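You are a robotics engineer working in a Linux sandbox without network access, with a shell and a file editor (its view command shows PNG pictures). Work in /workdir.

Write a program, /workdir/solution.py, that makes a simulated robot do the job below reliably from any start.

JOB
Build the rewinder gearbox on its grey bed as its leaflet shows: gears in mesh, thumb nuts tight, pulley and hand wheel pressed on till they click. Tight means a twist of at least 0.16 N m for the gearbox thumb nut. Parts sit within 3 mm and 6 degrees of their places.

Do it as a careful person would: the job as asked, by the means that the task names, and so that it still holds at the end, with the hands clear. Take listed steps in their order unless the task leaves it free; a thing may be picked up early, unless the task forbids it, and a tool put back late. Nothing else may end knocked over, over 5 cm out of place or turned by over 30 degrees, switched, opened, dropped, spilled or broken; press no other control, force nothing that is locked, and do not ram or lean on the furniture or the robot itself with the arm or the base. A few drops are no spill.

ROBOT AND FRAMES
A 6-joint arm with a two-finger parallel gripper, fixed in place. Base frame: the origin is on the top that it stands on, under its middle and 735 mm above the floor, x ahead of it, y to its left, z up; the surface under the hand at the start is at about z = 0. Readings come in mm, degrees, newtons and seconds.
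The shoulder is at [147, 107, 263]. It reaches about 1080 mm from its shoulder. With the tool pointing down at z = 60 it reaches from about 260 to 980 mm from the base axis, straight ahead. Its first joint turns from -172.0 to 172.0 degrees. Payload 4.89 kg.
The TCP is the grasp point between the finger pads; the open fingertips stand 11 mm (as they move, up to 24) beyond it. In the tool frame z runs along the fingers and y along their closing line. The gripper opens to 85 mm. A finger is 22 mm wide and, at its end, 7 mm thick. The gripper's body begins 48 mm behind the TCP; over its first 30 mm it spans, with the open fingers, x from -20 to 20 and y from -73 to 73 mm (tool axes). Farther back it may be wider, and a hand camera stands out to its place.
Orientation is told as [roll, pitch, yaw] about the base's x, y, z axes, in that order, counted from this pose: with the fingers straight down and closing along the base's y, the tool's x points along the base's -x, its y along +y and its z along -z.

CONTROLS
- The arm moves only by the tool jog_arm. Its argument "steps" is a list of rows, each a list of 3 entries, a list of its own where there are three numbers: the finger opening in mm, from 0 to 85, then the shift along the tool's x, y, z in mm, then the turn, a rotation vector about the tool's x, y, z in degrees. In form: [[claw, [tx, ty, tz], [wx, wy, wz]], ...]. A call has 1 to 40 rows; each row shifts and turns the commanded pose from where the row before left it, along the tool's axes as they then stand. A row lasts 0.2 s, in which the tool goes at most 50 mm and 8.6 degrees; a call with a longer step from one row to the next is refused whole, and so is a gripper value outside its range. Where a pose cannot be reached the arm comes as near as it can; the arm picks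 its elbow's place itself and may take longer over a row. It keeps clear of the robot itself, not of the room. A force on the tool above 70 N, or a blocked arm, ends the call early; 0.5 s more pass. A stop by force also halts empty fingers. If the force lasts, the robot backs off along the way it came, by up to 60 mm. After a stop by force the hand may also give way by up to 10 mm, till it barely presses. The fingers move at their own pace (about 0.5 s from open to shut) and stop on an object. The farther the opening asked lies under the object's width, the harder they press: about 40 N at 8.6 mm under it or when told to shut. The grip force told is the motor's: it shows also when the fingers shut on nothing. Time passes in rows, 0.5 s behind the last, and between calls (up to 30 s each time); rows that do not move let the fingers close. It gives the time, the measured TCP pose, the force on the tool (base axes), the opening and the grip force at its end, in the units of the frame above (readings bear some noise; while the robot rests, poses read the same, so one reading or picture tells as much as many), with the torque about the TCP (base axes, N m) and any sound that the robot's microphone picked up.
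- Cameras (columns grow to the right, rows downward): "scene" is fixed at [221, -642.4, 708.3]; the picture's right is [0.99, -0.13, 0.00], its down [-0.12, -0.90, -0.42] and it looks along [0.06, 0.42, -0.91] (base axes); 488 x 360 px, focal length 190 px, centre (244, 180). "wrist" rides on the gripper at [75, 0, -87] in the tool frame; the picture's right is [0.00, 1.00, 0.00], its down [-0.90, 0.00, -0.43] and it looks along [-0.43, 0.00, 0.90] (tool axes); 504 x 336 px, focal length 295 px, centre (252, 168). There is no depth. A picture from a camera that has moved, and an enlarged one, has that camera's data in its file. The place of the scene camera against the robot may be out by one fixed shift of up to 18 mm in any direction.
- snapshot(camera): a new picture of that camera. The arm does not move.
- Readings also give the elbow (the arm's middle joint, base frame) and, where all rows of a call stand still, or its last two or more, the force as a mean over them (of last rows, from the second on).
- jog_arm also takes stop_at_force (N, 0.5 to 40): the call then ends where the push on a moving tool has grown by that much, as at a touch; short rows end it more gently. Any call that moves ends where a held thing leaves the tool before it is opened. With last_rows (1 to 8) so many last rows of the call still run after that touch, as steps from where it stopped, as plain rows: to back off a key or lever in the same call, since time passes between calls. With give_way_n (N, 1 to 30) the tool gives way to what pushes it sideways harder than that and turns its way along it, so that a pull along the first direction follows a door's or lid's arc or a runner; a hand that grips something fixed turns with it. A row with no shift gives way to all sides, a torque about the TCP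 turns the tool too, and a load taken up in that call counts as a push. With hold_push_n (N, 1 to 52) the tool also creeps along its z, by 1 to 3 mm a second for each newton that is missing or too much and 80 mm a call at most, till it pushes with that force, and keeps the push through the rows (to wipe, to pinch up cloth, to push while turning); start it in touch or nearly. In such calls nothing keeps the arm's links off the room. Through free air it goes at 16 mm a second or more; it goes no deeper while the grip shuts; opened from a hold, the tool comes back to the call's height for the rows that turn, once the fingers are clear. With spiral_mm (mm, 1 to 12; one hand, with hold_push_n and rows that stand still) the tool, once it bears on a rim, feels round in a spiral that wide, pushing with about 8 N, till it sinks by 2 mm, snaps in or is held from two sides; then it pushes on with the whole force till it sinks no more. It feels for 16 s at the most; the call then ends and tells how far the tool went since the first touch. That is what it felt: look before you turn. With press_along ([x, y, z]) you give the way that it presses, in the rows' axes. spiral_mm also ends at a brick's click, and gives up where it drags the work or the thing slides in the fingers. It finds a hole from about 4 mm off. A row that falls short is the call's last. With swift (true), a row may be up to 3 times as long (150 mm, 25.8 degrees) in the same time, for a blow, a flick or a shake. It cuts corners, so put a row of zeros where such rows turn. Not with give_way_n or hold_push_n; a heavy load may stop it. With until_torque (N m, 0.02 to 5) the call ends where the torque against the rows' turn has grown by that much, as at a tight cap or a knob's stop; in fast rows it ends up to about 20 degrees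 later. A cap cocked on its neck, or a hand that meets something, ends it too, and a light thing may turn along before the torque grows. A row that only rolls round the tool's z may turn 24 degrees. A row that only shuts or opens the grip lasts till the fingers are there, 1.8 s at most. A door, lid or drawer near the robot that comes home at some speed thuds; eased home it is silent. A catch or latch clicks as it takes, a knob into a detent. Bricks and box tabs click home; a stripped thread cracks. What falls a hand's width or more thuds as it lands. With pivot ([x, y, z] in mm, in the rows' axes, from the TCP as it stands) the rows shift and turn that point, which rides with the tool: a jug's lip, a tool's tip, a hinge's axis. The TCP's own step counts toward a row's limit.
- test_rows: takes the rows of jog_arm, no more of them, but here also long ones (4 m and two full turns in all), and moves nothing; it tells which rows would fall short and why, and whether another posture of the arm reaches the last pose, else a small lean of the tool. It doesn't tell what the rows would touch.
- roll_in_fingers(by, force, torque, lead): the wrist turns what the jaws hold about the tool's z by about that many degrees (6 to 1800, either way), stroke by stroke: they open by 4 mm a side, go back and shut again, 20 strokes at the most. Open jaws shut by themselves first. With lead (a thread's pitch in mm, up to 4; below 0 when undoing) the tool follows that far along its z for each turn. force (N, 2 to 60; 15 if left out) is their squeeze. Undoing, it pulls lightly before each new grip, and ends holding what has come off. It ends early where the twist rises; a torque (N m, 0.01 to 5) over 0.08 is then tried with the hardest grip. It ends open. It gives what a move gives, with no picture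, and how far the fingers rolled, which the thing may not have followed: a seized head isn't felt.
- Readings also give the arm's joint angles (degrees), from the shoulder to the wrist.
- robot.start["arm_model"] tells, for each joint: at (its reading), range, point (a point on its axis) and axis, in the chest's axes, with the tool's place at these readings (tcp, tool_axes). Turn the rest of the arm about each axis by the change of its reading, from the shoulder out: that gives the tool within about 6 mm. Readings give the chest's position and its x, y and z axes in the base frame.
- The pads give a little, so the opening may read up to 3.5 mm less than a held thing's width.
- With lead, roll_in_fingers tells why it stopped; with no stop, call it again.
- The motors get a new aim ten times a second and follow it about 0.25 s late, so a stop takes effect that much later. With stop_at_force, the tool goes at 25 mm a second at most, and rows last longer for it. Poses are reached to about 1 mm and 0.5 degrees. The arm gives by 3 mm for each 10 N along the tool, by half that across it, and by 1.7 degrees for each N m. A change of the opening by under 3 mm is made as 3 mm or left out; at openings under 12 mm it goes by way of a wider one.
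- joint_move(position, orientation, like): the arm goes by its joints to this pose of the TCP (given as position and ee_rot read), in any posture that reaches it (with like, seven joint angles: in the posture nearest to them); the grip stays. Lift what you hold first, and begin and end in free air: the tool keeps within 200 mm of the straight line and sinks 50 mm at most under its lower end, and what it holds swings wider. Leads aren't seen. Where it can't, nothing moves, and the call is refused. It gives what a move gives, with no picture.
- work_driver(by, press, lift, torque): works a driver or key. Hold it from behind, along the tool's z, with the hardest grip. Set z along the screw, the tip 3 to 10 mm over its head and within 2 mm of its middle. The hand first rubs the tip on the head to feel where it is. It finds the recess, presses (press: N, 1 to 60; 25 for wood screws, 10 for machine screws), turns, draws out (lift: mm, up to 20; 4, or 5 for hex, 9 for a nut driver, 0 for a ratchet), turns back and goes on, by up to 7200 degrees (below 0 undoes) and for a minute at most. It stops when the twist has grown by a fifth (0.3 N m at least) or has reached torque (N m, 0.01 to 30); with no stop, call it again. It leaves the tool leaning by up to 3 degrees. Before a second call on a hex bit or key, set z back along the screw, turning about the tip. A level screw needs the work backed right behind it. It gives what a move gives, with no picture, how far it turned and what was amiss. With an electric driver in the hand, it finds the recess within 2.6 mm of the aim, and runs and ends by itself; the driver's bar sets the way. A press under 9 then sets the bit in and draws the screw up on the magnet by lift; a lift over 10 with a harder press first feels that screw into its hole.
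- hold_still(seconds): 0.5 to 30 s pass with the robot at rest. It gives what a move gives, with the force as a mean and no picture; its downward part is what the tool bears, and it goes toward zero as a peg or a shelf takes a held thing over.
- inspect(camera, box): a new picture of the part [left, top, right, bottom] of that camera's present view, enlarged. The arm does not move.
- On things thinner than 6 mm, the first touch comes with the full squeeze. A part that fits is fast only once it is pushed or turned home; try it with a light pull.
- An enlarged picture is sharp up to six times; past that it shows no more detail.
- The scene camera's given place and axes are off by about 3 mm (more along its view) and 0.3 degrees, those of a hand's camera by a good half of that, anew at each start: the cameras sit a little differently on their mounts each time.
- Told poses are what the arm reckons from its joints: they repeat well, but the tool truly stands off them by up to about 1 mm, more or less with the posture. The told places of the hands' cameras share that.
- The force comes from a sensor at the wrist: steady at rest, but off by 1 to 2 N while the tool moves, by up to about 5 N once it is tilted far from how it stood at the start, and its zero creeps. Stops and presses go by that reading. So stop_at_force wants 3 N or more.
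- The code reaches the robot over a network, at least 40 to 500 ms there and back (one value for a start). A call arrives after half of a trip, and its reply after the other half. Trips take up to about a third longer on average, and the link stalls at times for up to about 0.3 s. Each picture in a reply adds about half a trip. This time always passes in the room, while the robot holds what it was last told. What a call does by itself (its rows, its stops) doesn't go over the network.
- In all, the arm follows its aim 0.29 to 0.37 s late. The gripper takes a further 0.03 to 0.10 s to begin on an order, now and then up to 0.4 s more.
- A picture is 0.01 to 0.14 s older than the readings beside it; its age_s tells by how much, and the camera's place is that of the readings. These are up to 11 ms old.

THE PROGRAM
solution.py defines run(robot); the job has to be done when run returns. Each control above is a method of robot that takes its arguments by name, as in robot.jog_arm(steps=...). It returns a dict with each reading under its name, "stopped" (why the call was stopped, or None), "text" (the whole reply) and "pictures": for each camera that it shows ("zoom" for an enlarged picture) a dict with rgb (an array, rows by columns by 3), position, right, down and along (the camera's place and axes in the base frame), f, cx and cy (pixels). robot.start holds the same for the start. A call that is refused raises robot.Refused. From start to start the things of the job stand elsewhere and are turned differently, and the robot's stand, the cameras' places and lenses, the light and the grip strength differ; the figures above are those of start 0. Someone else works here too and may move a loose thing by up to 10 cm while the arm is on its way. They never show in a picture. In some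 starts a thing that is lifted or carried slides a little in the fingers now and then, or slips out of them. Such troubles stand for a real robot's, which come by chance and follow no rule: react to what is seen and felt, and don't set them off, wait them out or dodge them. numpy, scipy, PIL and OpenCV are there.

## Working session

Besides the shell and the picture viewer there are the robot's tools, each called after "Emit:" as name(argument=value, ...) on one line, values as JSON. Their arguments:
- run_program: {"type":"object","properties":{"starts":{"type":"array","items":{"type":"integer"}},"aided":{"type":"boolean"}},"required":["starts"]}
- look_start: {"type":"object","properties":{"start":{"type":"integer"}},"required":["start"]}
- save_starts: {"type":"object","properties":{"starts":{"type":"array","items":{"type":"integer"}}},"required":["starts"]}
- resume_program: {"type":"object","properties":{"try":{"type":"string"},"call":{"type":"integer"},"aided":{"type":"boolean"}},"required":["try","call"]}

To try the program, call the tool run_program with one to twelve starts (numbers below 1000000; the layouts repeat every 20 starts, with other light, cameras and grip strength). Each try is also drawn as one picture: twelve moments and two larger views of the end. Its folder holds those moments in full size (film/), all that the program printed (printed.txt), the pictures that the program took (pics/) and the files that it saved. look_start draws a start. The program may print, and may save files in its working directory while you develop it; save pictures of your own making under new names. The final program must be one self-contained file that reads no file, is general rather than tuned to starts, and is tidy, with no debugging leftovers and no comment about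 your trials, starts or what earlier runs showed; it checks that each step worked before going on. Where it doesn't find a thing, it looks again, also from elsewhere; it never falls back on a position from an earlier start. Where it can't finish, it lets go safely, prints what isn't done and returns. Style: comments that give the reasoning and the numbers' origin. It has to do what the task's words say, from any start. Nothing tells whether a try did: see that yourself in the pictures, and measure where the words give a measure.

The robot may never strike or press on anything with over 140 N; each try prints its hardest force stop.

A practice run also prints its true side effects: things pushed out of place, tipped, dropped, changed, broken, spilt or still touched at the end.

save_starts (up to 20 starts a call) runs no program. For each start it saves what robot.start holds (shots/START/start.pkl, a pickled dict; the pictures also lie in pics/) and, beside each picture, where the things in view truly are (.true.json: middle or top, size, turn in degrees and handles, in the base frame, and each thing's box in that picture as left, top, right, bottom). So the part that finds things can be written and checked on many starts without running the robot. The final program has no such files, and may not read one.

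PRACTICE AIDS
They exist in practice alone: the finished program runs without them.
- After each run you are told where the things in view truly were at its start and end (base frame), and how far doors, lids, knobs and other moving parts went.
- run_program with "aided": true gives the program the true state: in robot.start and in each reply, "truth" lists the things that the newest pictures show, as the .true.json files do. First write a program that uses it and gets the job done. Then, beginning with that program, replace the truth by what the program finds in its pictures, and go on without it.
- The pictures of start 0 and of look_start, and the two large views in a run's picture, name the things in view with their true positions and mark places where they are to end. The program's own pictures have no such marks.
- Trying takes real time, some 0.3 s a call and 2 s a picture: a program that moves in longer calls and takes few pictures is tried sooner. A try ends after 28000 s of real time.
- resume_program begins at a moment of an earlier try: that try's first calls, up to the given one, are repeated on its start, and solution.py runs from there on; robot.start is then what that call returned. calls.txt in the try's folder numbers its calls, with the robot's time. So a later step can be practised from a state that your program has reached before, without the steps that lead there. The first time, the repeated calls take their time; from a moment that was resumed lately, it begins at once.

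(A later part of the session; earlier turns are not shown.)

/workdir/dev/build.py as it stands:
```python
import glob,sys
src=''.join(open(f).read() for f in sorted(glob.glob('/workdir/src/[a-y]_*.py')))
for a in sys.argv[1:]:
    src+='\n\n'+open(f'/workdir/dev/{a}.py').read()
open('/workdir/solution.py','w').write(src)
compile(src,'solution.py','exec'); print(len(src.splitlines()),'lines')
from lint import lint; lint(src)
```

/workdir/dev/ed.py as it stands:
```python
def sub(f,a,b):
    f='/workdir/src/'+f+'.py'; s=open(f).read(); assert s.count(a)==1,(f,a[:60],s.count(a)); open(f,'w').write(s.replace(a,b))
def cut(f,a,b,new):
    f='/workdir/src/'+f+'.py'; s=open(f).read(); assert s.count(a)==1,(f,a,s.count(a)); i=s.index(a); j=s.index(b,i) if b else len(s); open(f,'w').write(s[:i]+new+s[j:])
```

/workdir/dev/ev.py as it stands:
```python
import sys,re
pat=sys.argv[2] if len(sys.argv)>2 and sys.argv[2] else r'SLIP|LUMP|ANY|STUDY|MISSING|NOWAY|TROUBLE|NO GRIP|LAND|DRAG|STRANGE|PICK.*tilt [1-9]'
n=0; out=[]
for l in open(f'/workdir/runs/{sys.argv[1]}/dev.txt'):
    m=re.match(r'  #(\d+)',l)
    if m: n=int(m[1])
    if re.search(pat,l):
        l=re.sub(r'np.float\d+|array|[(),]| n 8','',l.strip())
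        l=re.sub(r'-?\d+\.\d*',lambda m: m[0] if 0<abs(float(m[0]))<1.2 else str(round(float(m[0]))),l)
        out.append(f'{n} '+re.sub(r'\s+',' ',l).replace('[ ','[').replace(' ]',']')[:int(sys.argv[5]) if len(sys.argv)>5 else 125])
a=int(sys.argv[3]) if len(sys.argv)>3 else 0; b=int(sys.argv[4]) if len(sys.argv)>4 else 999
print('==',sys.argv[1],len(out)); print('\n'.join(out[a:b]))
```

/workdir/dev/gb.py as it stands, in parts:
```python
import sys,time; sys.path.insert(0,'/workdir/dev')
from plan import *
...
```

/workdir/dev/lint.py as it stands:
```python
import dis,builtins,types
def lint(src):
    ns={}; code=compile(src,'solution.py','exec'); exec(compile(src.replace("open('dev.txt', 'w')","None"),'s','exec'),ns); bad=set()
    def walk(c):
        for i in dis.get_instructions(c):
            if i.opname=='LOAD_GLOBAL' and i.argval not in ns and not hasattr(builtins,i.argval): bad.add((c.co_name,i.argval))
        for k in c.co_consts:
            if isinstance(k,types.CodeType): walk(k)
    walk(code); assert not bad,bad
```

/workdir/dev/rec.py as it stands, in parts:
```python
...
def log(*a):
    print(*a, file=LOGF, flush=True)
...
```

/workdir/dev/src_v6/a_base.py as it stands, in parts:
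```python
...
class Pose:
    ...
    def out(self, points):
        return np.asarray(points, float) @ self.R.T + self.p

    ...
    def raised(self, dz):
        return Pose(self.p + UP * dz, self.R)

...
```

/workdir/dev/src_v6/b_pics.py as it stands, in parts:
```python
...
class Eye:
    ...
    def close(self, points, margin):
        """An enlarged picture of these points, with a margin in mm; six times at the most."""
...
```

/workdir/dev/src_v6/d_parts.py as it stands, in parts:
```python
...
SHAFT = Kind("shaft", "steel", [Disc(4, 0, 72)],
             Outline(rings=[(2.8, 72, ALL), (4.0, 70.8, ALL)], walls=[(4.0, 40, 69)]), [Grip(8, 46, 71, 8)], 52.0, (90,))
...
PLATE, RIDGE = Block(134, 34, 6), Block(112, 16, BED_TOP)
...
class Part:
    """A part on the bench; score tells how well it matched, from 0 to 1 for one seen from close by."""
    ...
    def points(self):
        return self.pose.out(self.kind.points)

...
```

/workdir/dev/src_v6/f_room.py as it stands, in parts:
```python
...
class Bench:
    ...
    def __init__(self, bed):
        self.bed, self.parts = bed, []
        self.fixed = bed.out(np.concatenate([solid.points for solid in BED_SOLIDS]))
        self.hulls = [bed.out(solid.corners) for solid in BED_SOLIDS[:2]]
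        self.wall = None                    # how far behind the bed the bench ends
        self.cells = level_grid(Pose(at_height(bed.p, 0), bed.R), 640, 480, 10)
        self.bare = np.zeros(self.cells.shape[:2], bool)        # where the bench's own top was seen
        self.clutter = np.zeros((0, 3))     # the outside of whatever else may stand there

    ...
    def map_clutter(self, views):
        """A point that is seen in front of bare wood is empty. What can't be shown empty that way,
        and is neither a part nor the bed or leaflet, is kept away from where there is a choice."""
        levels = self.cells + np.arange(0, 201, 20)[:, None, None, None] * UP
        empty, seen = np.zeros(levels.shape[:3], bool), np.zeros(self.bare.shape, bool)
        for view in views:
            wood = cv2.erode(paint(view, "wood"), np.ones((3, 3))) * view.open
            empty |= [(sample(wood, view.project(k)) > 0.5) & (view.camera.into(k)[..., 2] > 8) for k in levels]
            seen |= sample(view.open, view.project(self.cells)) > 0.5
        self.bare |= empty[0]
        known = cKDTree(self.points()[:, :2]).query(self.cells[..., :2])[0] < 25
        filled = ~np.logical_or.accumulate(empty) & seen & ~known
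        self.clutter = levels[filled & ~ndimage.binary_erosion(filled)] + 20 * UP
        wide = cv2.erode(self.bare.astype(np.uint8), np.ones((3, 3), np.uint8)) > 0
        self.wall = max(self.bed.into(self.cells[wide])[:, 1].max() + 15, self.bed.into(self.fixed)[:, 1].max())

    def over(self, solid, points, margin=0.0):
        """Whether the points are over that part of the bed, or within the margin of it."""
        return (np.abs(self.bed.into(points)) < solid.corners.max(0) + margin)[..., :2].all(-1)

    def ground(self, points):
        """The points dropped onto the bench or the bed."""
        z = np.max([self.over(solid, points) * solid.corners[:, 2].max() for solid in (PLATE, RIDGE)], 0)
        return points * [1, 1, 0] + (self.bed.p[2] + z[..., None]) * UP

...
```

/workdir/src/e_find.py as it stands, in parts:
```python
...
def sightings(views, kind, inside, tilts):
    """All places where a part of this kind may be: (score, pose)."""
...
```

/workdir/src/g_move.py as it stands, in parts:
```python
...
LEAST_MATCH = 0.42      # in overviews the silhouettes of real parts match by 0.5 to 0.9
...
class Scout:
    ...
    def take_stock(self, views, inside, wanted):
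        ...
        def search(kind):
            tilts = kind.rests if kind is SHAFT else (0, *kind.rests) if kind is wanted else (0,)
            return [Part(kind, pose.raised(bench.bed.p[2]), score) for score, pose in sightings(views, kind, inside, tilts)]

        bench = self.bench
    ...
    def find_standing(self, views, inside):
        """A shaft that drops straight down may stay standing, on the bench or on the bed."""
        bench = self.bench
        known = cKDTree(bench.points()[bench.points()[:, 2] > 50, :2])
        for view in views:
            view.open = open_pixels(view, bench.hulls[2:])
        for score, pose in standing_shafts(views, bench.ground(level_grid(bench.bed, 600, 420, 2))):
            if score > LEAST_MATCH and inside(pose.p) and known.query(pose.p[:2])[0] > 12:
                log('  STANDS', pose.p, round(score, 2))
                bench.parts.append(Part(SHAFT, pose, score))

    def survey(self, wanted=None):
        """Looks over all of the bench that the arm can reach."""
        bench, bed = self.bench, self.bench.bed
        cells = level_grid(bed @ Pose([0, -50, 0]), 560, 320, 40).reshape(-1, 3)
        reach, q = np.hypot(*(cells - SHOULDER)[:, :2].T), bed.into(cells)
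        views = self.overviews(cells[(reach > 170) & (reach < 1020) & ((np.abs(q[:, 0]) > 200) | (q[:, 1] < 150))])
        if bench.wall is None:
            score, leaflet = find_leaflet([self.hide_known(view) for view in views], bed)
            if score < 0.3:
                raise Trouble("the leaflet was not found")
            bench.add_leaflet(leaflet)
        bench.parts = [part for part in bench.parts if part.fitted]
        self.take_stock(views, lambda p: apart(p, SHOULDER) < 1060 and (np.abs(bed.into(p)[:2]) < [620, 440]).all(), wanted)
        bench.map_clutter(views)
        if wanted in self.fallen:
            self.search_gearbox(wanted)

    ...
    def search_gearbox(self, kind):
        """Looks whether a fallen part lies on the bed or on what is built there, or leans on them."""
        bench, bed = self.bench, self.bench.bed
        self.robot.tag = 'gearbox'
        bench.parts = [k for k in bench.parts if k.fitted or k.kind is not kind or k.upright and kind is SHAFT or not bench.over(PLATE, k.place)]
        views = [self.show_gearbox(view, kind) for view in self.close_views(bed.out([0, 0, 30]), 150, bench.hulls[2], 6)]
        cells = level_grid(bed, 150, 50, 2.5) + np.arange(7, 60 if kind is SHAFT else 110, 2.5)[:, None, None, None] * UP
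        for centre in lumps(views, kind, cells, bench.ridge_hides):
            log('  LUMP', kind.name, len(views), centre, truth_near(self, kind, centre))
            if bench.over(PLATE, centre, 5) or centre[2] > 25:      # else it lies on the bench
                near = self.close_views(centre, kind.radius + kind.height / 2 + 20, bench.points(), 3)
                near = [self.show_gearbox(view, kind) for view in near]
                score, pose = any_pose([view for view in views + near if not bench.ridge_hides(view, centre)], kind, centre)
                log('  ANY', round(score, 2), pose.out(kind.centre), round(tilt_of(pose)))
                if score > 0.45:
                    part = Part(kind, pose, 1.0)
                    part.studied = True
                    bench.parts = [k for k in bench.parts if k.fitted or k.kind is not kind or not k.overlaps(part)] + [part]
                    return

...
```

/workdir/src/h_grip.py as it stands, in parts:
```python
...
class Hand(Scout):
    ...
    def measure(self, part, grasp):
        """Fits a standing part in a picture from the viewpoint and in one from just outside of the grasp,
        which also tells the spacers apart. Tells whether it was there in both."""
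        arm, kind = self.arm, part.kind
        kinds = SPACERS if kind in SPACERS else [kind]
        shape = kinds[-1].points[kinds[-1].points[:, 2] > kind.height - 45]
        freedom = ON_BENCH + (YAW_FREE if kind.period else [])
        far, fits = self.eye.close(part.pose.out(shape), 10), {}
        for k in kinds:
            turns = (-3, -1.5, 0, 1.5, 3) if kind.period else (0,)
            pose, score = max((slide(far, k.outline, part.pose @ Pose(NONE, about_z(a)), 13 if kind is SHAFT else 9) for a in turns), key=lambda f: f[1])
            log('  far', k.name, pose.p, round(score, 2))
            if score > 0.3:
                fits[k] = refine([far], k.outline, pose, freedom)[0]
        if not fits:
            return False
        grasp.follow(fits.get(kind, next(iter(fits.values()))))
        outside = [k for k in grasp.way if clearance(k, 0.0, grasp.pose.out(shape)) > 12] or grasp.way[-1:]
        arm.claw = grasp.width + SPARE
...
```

View /workdir/view/a.png

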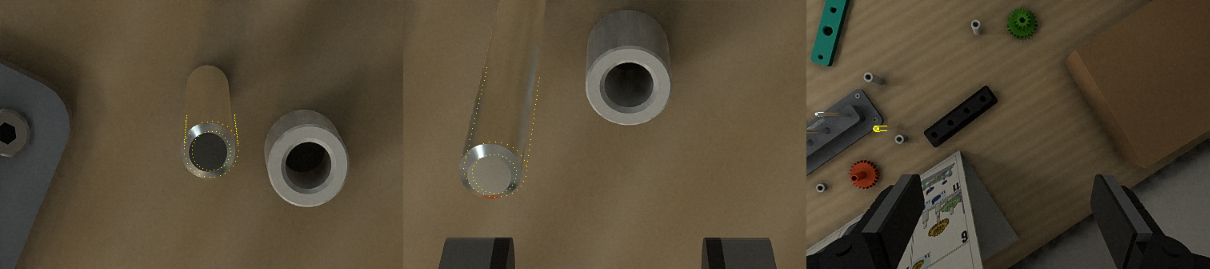

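```bash
cd /workdir && cat > /tmp/e1.py <<'E'
import sys; sys.path.insert(0,'/workdir/dev')
from ed import *
sub('h_grip','''        far, fits = self.eye.close(part.pose.out(shape), 10), {}
''','''        far, fits = self.eye.close(part.pose.out(shape), 10), {}
        span = 13 if part.in_rack else 6 if kind is SHAFT else 9        # mm by which the record may be out
''')
sub('h_grip','13 if kind is SHAFT else 9) for a in turns)','span) for a in turns)')
sub('f_room','''        self.clutter = np.zeros((0, 3))''','''        self.usable = None                  # the same at the start, with the places of the job's own things
        self.clutter = np.zeros((0, 3))''')
sub('f_room','''        filled = ~np''','''        if self.usable is None:
            self.usable = self.bare | known
        filled = ~np''')
sub('f_room','''    def ground(self, points):''','''    def could_lie(self, part):
        """Whether the part's place was free at the start; else it is some other thing that looks like it."""
        cells = cKDTree(self.cells[..., :2].reshape(-1, 2)).query(part.points[:, :2], 4)[1]
        return self.usable is None or self.usable.ravel()[cells].mean() > 0.85

    def ground(self, points):''')
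sub('g_move','''            return [Part(kind, pose.raised(bench.bed.p[2]), score) for score, pose in sightings(views, kind, inside, tilts)]
''','''            parts = [Part(kind, pose.raised(bench.bed.p[2]), score) for score, pose in sightings(views, kind, inside, tilts)]
            return [part for part in parts if kind is not SHAFT or bench.could_lie(part)]
''')
cut('g_move','''            if score > LEAST_MATCH and inside(pose.p) and known''','''    def survey(''','''            part = Part(SHAFT, pose, score)
            if score > LEAST_MATCH and inside(pose.p) and known.query(pose.p[:2])[0] > 12 and bench.could_lie(part):
                log('  STANDS', pose.p, round(score, 2))
                bench.parts.append(part)

''')
sub('g_move','''            if bench.over(PLATE, centre, 5) or centre[2] > 25:      # else it lies on the bench
''','''            beside = [k for k in bench.parts if k.kind is kind and not k.fitted and k.score > 0.55]
            if all(cdist(k.points, [centre]).min() > 10 for k in beside):       # else it was found on the bench
''')
E
python /tmp/e1.py; python dev/ev.py 033_start16 'SLIP|LUMP|ANY|STUDY|AFTER|NO GRIP|DRAG' 300 630 200 | cut -c1-230; python dev/ev.py 033_start8 'SLIP|NO GRIP|NOWAY|DRAG|TROUBLE|LAND' 0 9999 100;  python dev/ev.py 033_start4 'SLIP|NO GRIP|NOWAY|DRAG|TROUBLE|LAND|ANY|seen' 130 9999 100; tail -2 runs/033_start4/dev.txt | cut -c1-200
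```

```text
== 033_start16 27

== 033_start8 8
87 SLIP shaft [437 -309 182]
143 LAND shaft slant 79 lean 79 tilt 0
191 SLIP shaft [547 -312 183]
275 SLIP shaft [431 -232 182]
655 LAND shaft slant 80 lean 80 tilt 0
659 SLIP shaft [546 -186 65]
715 LAND shaft slant 58 lean 58 tilt 0
738 SLIP shaft [509 -170 182]
== 033_start4 37

  #845 jog_arm 2r  t=1834 p=[595.6, -377.1, 129.7] rot=[0.0, -0.5, -45.2] F=[-0.3, 0.1, -0.2] T=[-0.05, -0.05, -0.03] gap=85.1/0.0 J=[-47, 34, 0, 96, 130, 90, -2]  mean force=[-0.55, 0.43, -0.3]
  #847 jog_arm 12r  t=1838 p=[486.5, -409.3, 279.9] rot=[0.1, 0.3, -56.8] F=[-0.3, 0.8, -0.5] T=[-0.16, -0.03, -0.04] gap=85.1/0.2 J=[-57, 16, 0, 97, 112, 90, 0]  mean force=[-0.75, 0.7, -0.07]
```

```bash
cd /workdir && python dev/ev.py 033_start16 'SLIP|LUMP|ANY|STUDY|AFTER|NO GRIP|DRAG' 0 20 190; python dev/ev.py 033_start8 'SLIP|NO GRIP|NOWAY|DRAG|TROUBLE|LAND|AFTER|STUDY|ANY|STANDS|PICK' 12 70 150 | grep -v "tilt 0 lean 0.*40\]";  python dev/ev.py 033_start4 'SLIP|NO GRIP|NOWAY|DRAG|TROUBLE|LAND|ANY|seen' 4 40 110
```

```text
== 033_start16 27
90 SLIP shaft [758 -311 183]
126 AFTER [754 -347 40 0 757 -311 36 0 786 -336 40 0] ['shaft' [756 -309 36] 0 0.8 'shaft' [820 -325 40] 0 0.65 'shaft' [788 -336 40] 0 0.65 'shaft' [756 -347 40] 0 0.65 'shaft' [852 -315 40] 0 
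168 SLIP shaft [741 -319 182]
204 AFTER [619 -305 42 0 741 -319 36 0 754 -347 40 0 786 -336 40 0] ['shaft' [740 -317 36] 0 0.84 'shaft' [788 -336 40] 0 0.69 'shaft' [756 -347 40] 0 0.69 'shaft' [852 -315 40] 0 0.69 'shaft' [
246 SLIP shaft [544 -292 183]
287 LUMP shaft 6 [546 -265 12] [546 -245 12 88 583 -305 42 0]
287 LUMP shaft 6 [591 -279 8] [546 -245 12 88 583 -305 42 0 619 -305 42 0]
297 ANY 0.43 [578 -279 7] 90
297 AFTER [546 -245 12 88 583 -305 42 0 619 -305 42 0 754 -347 40 0] ['shaft' [756 -347 40] 0 0.69 'shaft' [852 -315 40] 0 0.69 'shaft' [820 -325 40] 0 0.69 'shaft' [788 -336 40] 0 0.69]
414 LUMP shaft 6 [546 -266 12] [546 -245 12 88 547 -305 42 0 583 -305 42 0]
414 LUMP shaft 6 [591 -278 9] [546 -245 12 88 547 -305 42 0 583 -305 42 0 619 -305 42 0]
424 ANY 0.44 [578 -279 7] 90
483 LUMP shaft 6 [546 -265 12] [546 -245 12 88 547 -305 42 0 583 -305 42 0]
483 LUMP shaft 6 [590 -279 8] [546 -245 12 88 547 -305 42 0 583 -305 42 0 619 -305 42 0]
493 ANY 0.43 [578 -279 8] 90
543 STUDY shaft 3 [0.13 0.53] [47 -278 4] free 0.58 [46 -278 4] 97 []
629 STUDY shaft 3 [0.28 0.53] [8 -278 4] free 0.57 [8 -278 4] 86 []
698 LUMP shaft 6 [546 -265 13] [546 -245 12 88 547 -305 42 0 583 -305 42 0]
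698 LUMP shaft 6 [590 -278 9] [546 -245 12 88 547 -305 42 0 583 -305 42 0 619 -305 42 0]
708 ANY 0.42 [578 -279 8] 90
== 033_start8 46
275 SLIP shaft [431 -232 182]
292 STANDS [432 -234 -0.68] 0.73
311 AFTER [431 -233 36 0 520 -301 42 180 546 -327 42 0 604 -197 4 90] ['shaft' [432 -234 35] 0 0.73 'shaft' [415 -304 39] 0 0.71 'shaft' [409 -270 39] 0 0
311 PICK shaft [432 -234 35] tilt 0 lean 0 yaw -20 room 10 w 8
335 PICK shaft [415 -304 39] tilt 0 lean 0 yaw -60 room 16 w 8
381 ANY 0.35 [411 -241 24] 90
381 PICK shaft [410 -272 39] tilt 0 lean 0 yaw -58 room 16 w 8
428 ANY 0.29 [416 -267 23] 90
428 PICK shaft [404 -237 39] tilt 0 lean 0 yaw -49 room 14 w 8
472 ANY 0.3 [417 -270 24] 90
472 PICK shaft [397 -204 39] tilt 0 lean 0 yaw -50 room 14 w 8
516 ANY 0.41 [419 -278 24] 90
588 STANDS [270 118 -0.68] 0.46
617 ANY 0.35 [412 -240 23] 90
628 STUDY shaft 3 [0.15 0.12] [224 181 35] free 0.28 [221 176 41] 29 []
645 STUDY shaft 3 [0.28 0.72] [604 -195 3] free 0.77 [604 -196 4] 90 [604 -197 4 90]
645 PICK shaft [605 -197 3] tilt 90 lean -10 yaw -36 room -3 w 8
655 LAND shaft slant 80 lean 80 tilt 0
659 SLIP shaft [546 -186 65]
695 AFTER [506 -136 4 90 520 -301 42 180 546 -327 42 0 571 -352 42 0] ['shaft' [504 -134 3] 90 0.92 'shaft' [415 -304 39] 0 0.62 'shaft' [409 -270 39] 0 0
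705 STUDY shaft 3 [0.19 0.58] [506 -134 3] free 0.72 [504 -135 7] 89 [506 -136 4 90]
705 PICK shaft [504 -134 3] tilt 89 lean -31 yaw -52 room 18 w 8
715 LAND shaft slant 58 lean 58 tilt 0
720 PICK shaft [502 -141 35] tilt 0 lean 0 yaw -38 room 30 w 8
738 SLIP shaft [509 -170 182]
755 STANDS [508 -172 -0.68] 0.59
784 ANY 0.3 [418 -277 24] 90
784 AFTER [509 -171 36 0 520 -301 42 180 546 -327 42 0 571 -352 42 0] ['shaft' [415 -304 39] 0 0.62 'shaft' [409 -270 39] 0 0.62 'shaft' [403 -237 39] 0 0
784 PICK shaft [415 -304 39] tilt 0 lean 0 yaw -60 room 16 w 8
800 STANDS [508 -172 -0.68] 0.62
819 PICK shaft [409 -272 39] tilt 0 lean 0 yaw -59 room 16 w 8
837 STANDS [508 -172 -0.68] 0.76
867 ANY 0.31 [412 -251 22] 90
867 PICK shaft [508 -172 35] tilt 0 lean 0 yaw -40 room 30 w 8
== 033_start4 37
189 SLIP short spacer [511 -325 133]
191 seen 0.12 1.0 []
194 seen 0.13 1.0 []
197 seen 0.13 1.0 []
240 ANY 0.14 [446 -257 108] 0
250 ANY 0.65 [510 -326 11] 90
259 NO GRIP
299 ANY 0.1 [444 -259 108] 0
309 ANY 0.55 [510 -325 10] 0
320 LAND short spacer slant 0 lean 0 tilt 0
349 NO GRIP
387 ANY 0.09 [438 -262 108] 0
397 ANY 0.28 [531 -348 5] 90
407 ANY 0.27 [511 -327 6] 90
440 seen 0.51 1.0 [[0 0 4] 0]
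458 SLIP medium spacer [484 -355 132]
502 ANY 0.14 [448 -269 113] 90
541 LAND medium spacer slant -25 lean -25 tilt 0
581 seen 0.52 1.0 [[0 -1.0 87] 180]
599 SLIP long spacer [600 -349 136]
601 seen 0.09 1.0 []
604 seen 0.09 1.0 []
607 seen 0.09 1.0 []
651 ANY 0.09 [437 -255 108] 90
686 seen 0.55 1.0 [[1.0 0 14] 180]
699 LAND extra long spacer slant 12 lean 12 tilt 0
722 SLIP extra long spacer [608 -360 147]
724 seen 0.09 1.0 []
727 seen 0.11 1.0 []
730 seen 0.08 1.0 []
776 ANY 0.24 [441 -273 113] 70
797 LAND extra long spacer slant -66 lean -54 tilt 12
843 seen 0.53 0.99 []
```

View /workdir/runs/033_start4/film.png

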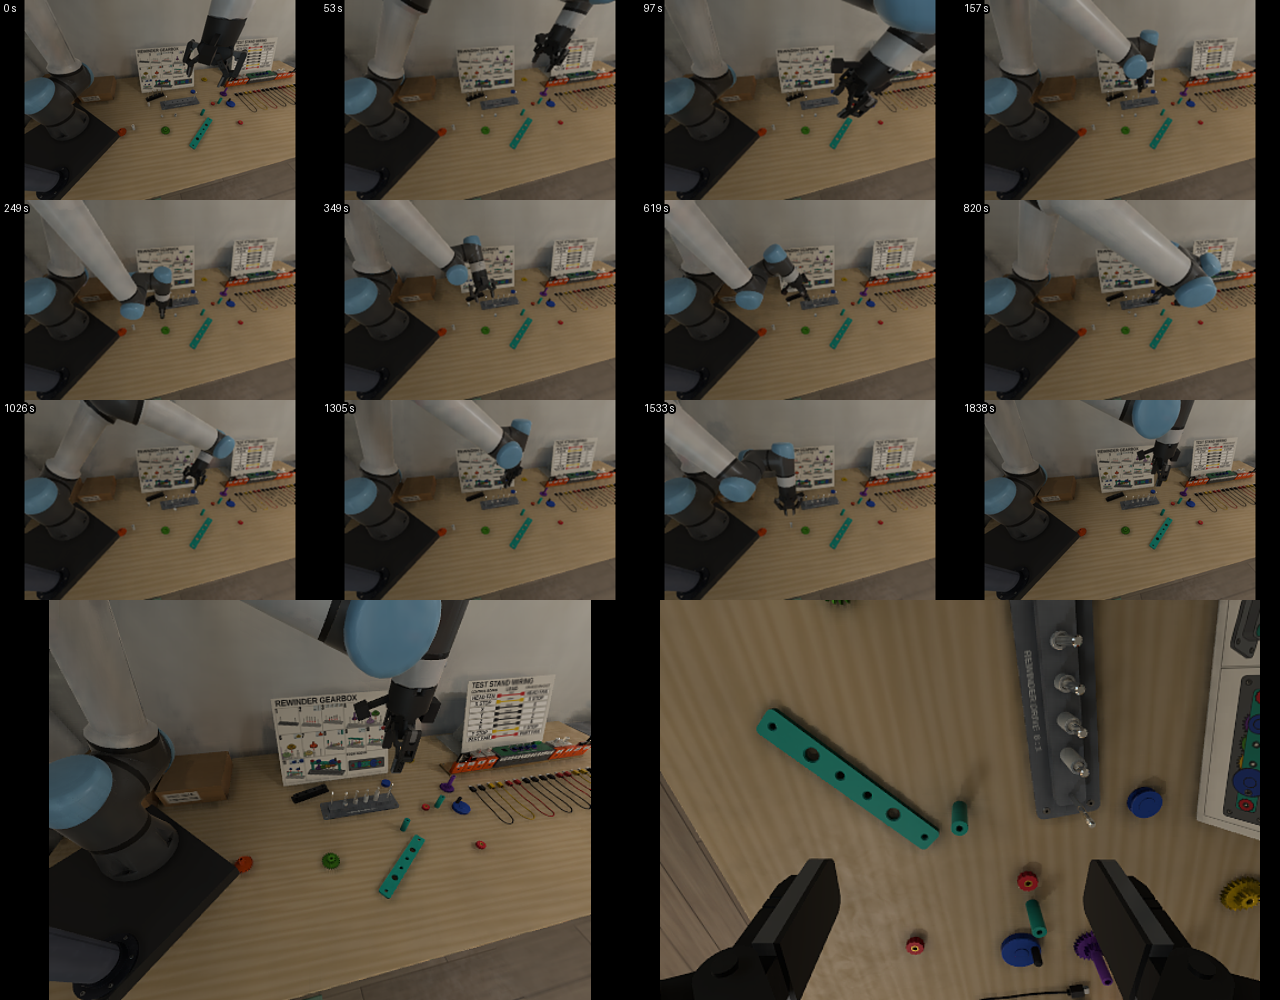

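```bash
cd /workdir && timeout 500 python dev/plan.py 0 9 16 && python dev/build.py rec z_run && cat dev/z_run.py && cp -r src dev/src_v7
```

```text
0: n=21 | extra l r180 l40 c30 w15 ->l40 t0 | thumb n r892 l-13 c8 w25 n13 ->l-13 t0 t15
9: n=24 | medium  r886 l-5 c10 w15 ->l-5 t0 | pillar r565 l-2 c10 w18 ->l-2 t0 | pulley r200 l40 c10 w34 ->l40 t0 | hand wh r248 l-21 c30 w56 ->l-21 t0 t35
16: n=24 | orange  r966 l-18 c30 w14 ->l-18 t0 | cover r631 l0 c1 w32 ->l0 t0 t8
2305 lines
def run(robot):
    robot = Rec(robot); job = Job(robot)
    try:
        job.build(); print('done')
    except Exception as e:
        print(repr(e)); log(traceback.format_exc())
    try: job.withdraw()
    except Exception as e:
        print(repr(e)); log(traceback.format_exc())
    robot.save(mount=(job.eye.mount.p, job.eye.mount.R), wood=job.eye.wood, **(dict(bed=(job.bench.bed.p, job.bench.bed.R)) if job.bench else {}))
```

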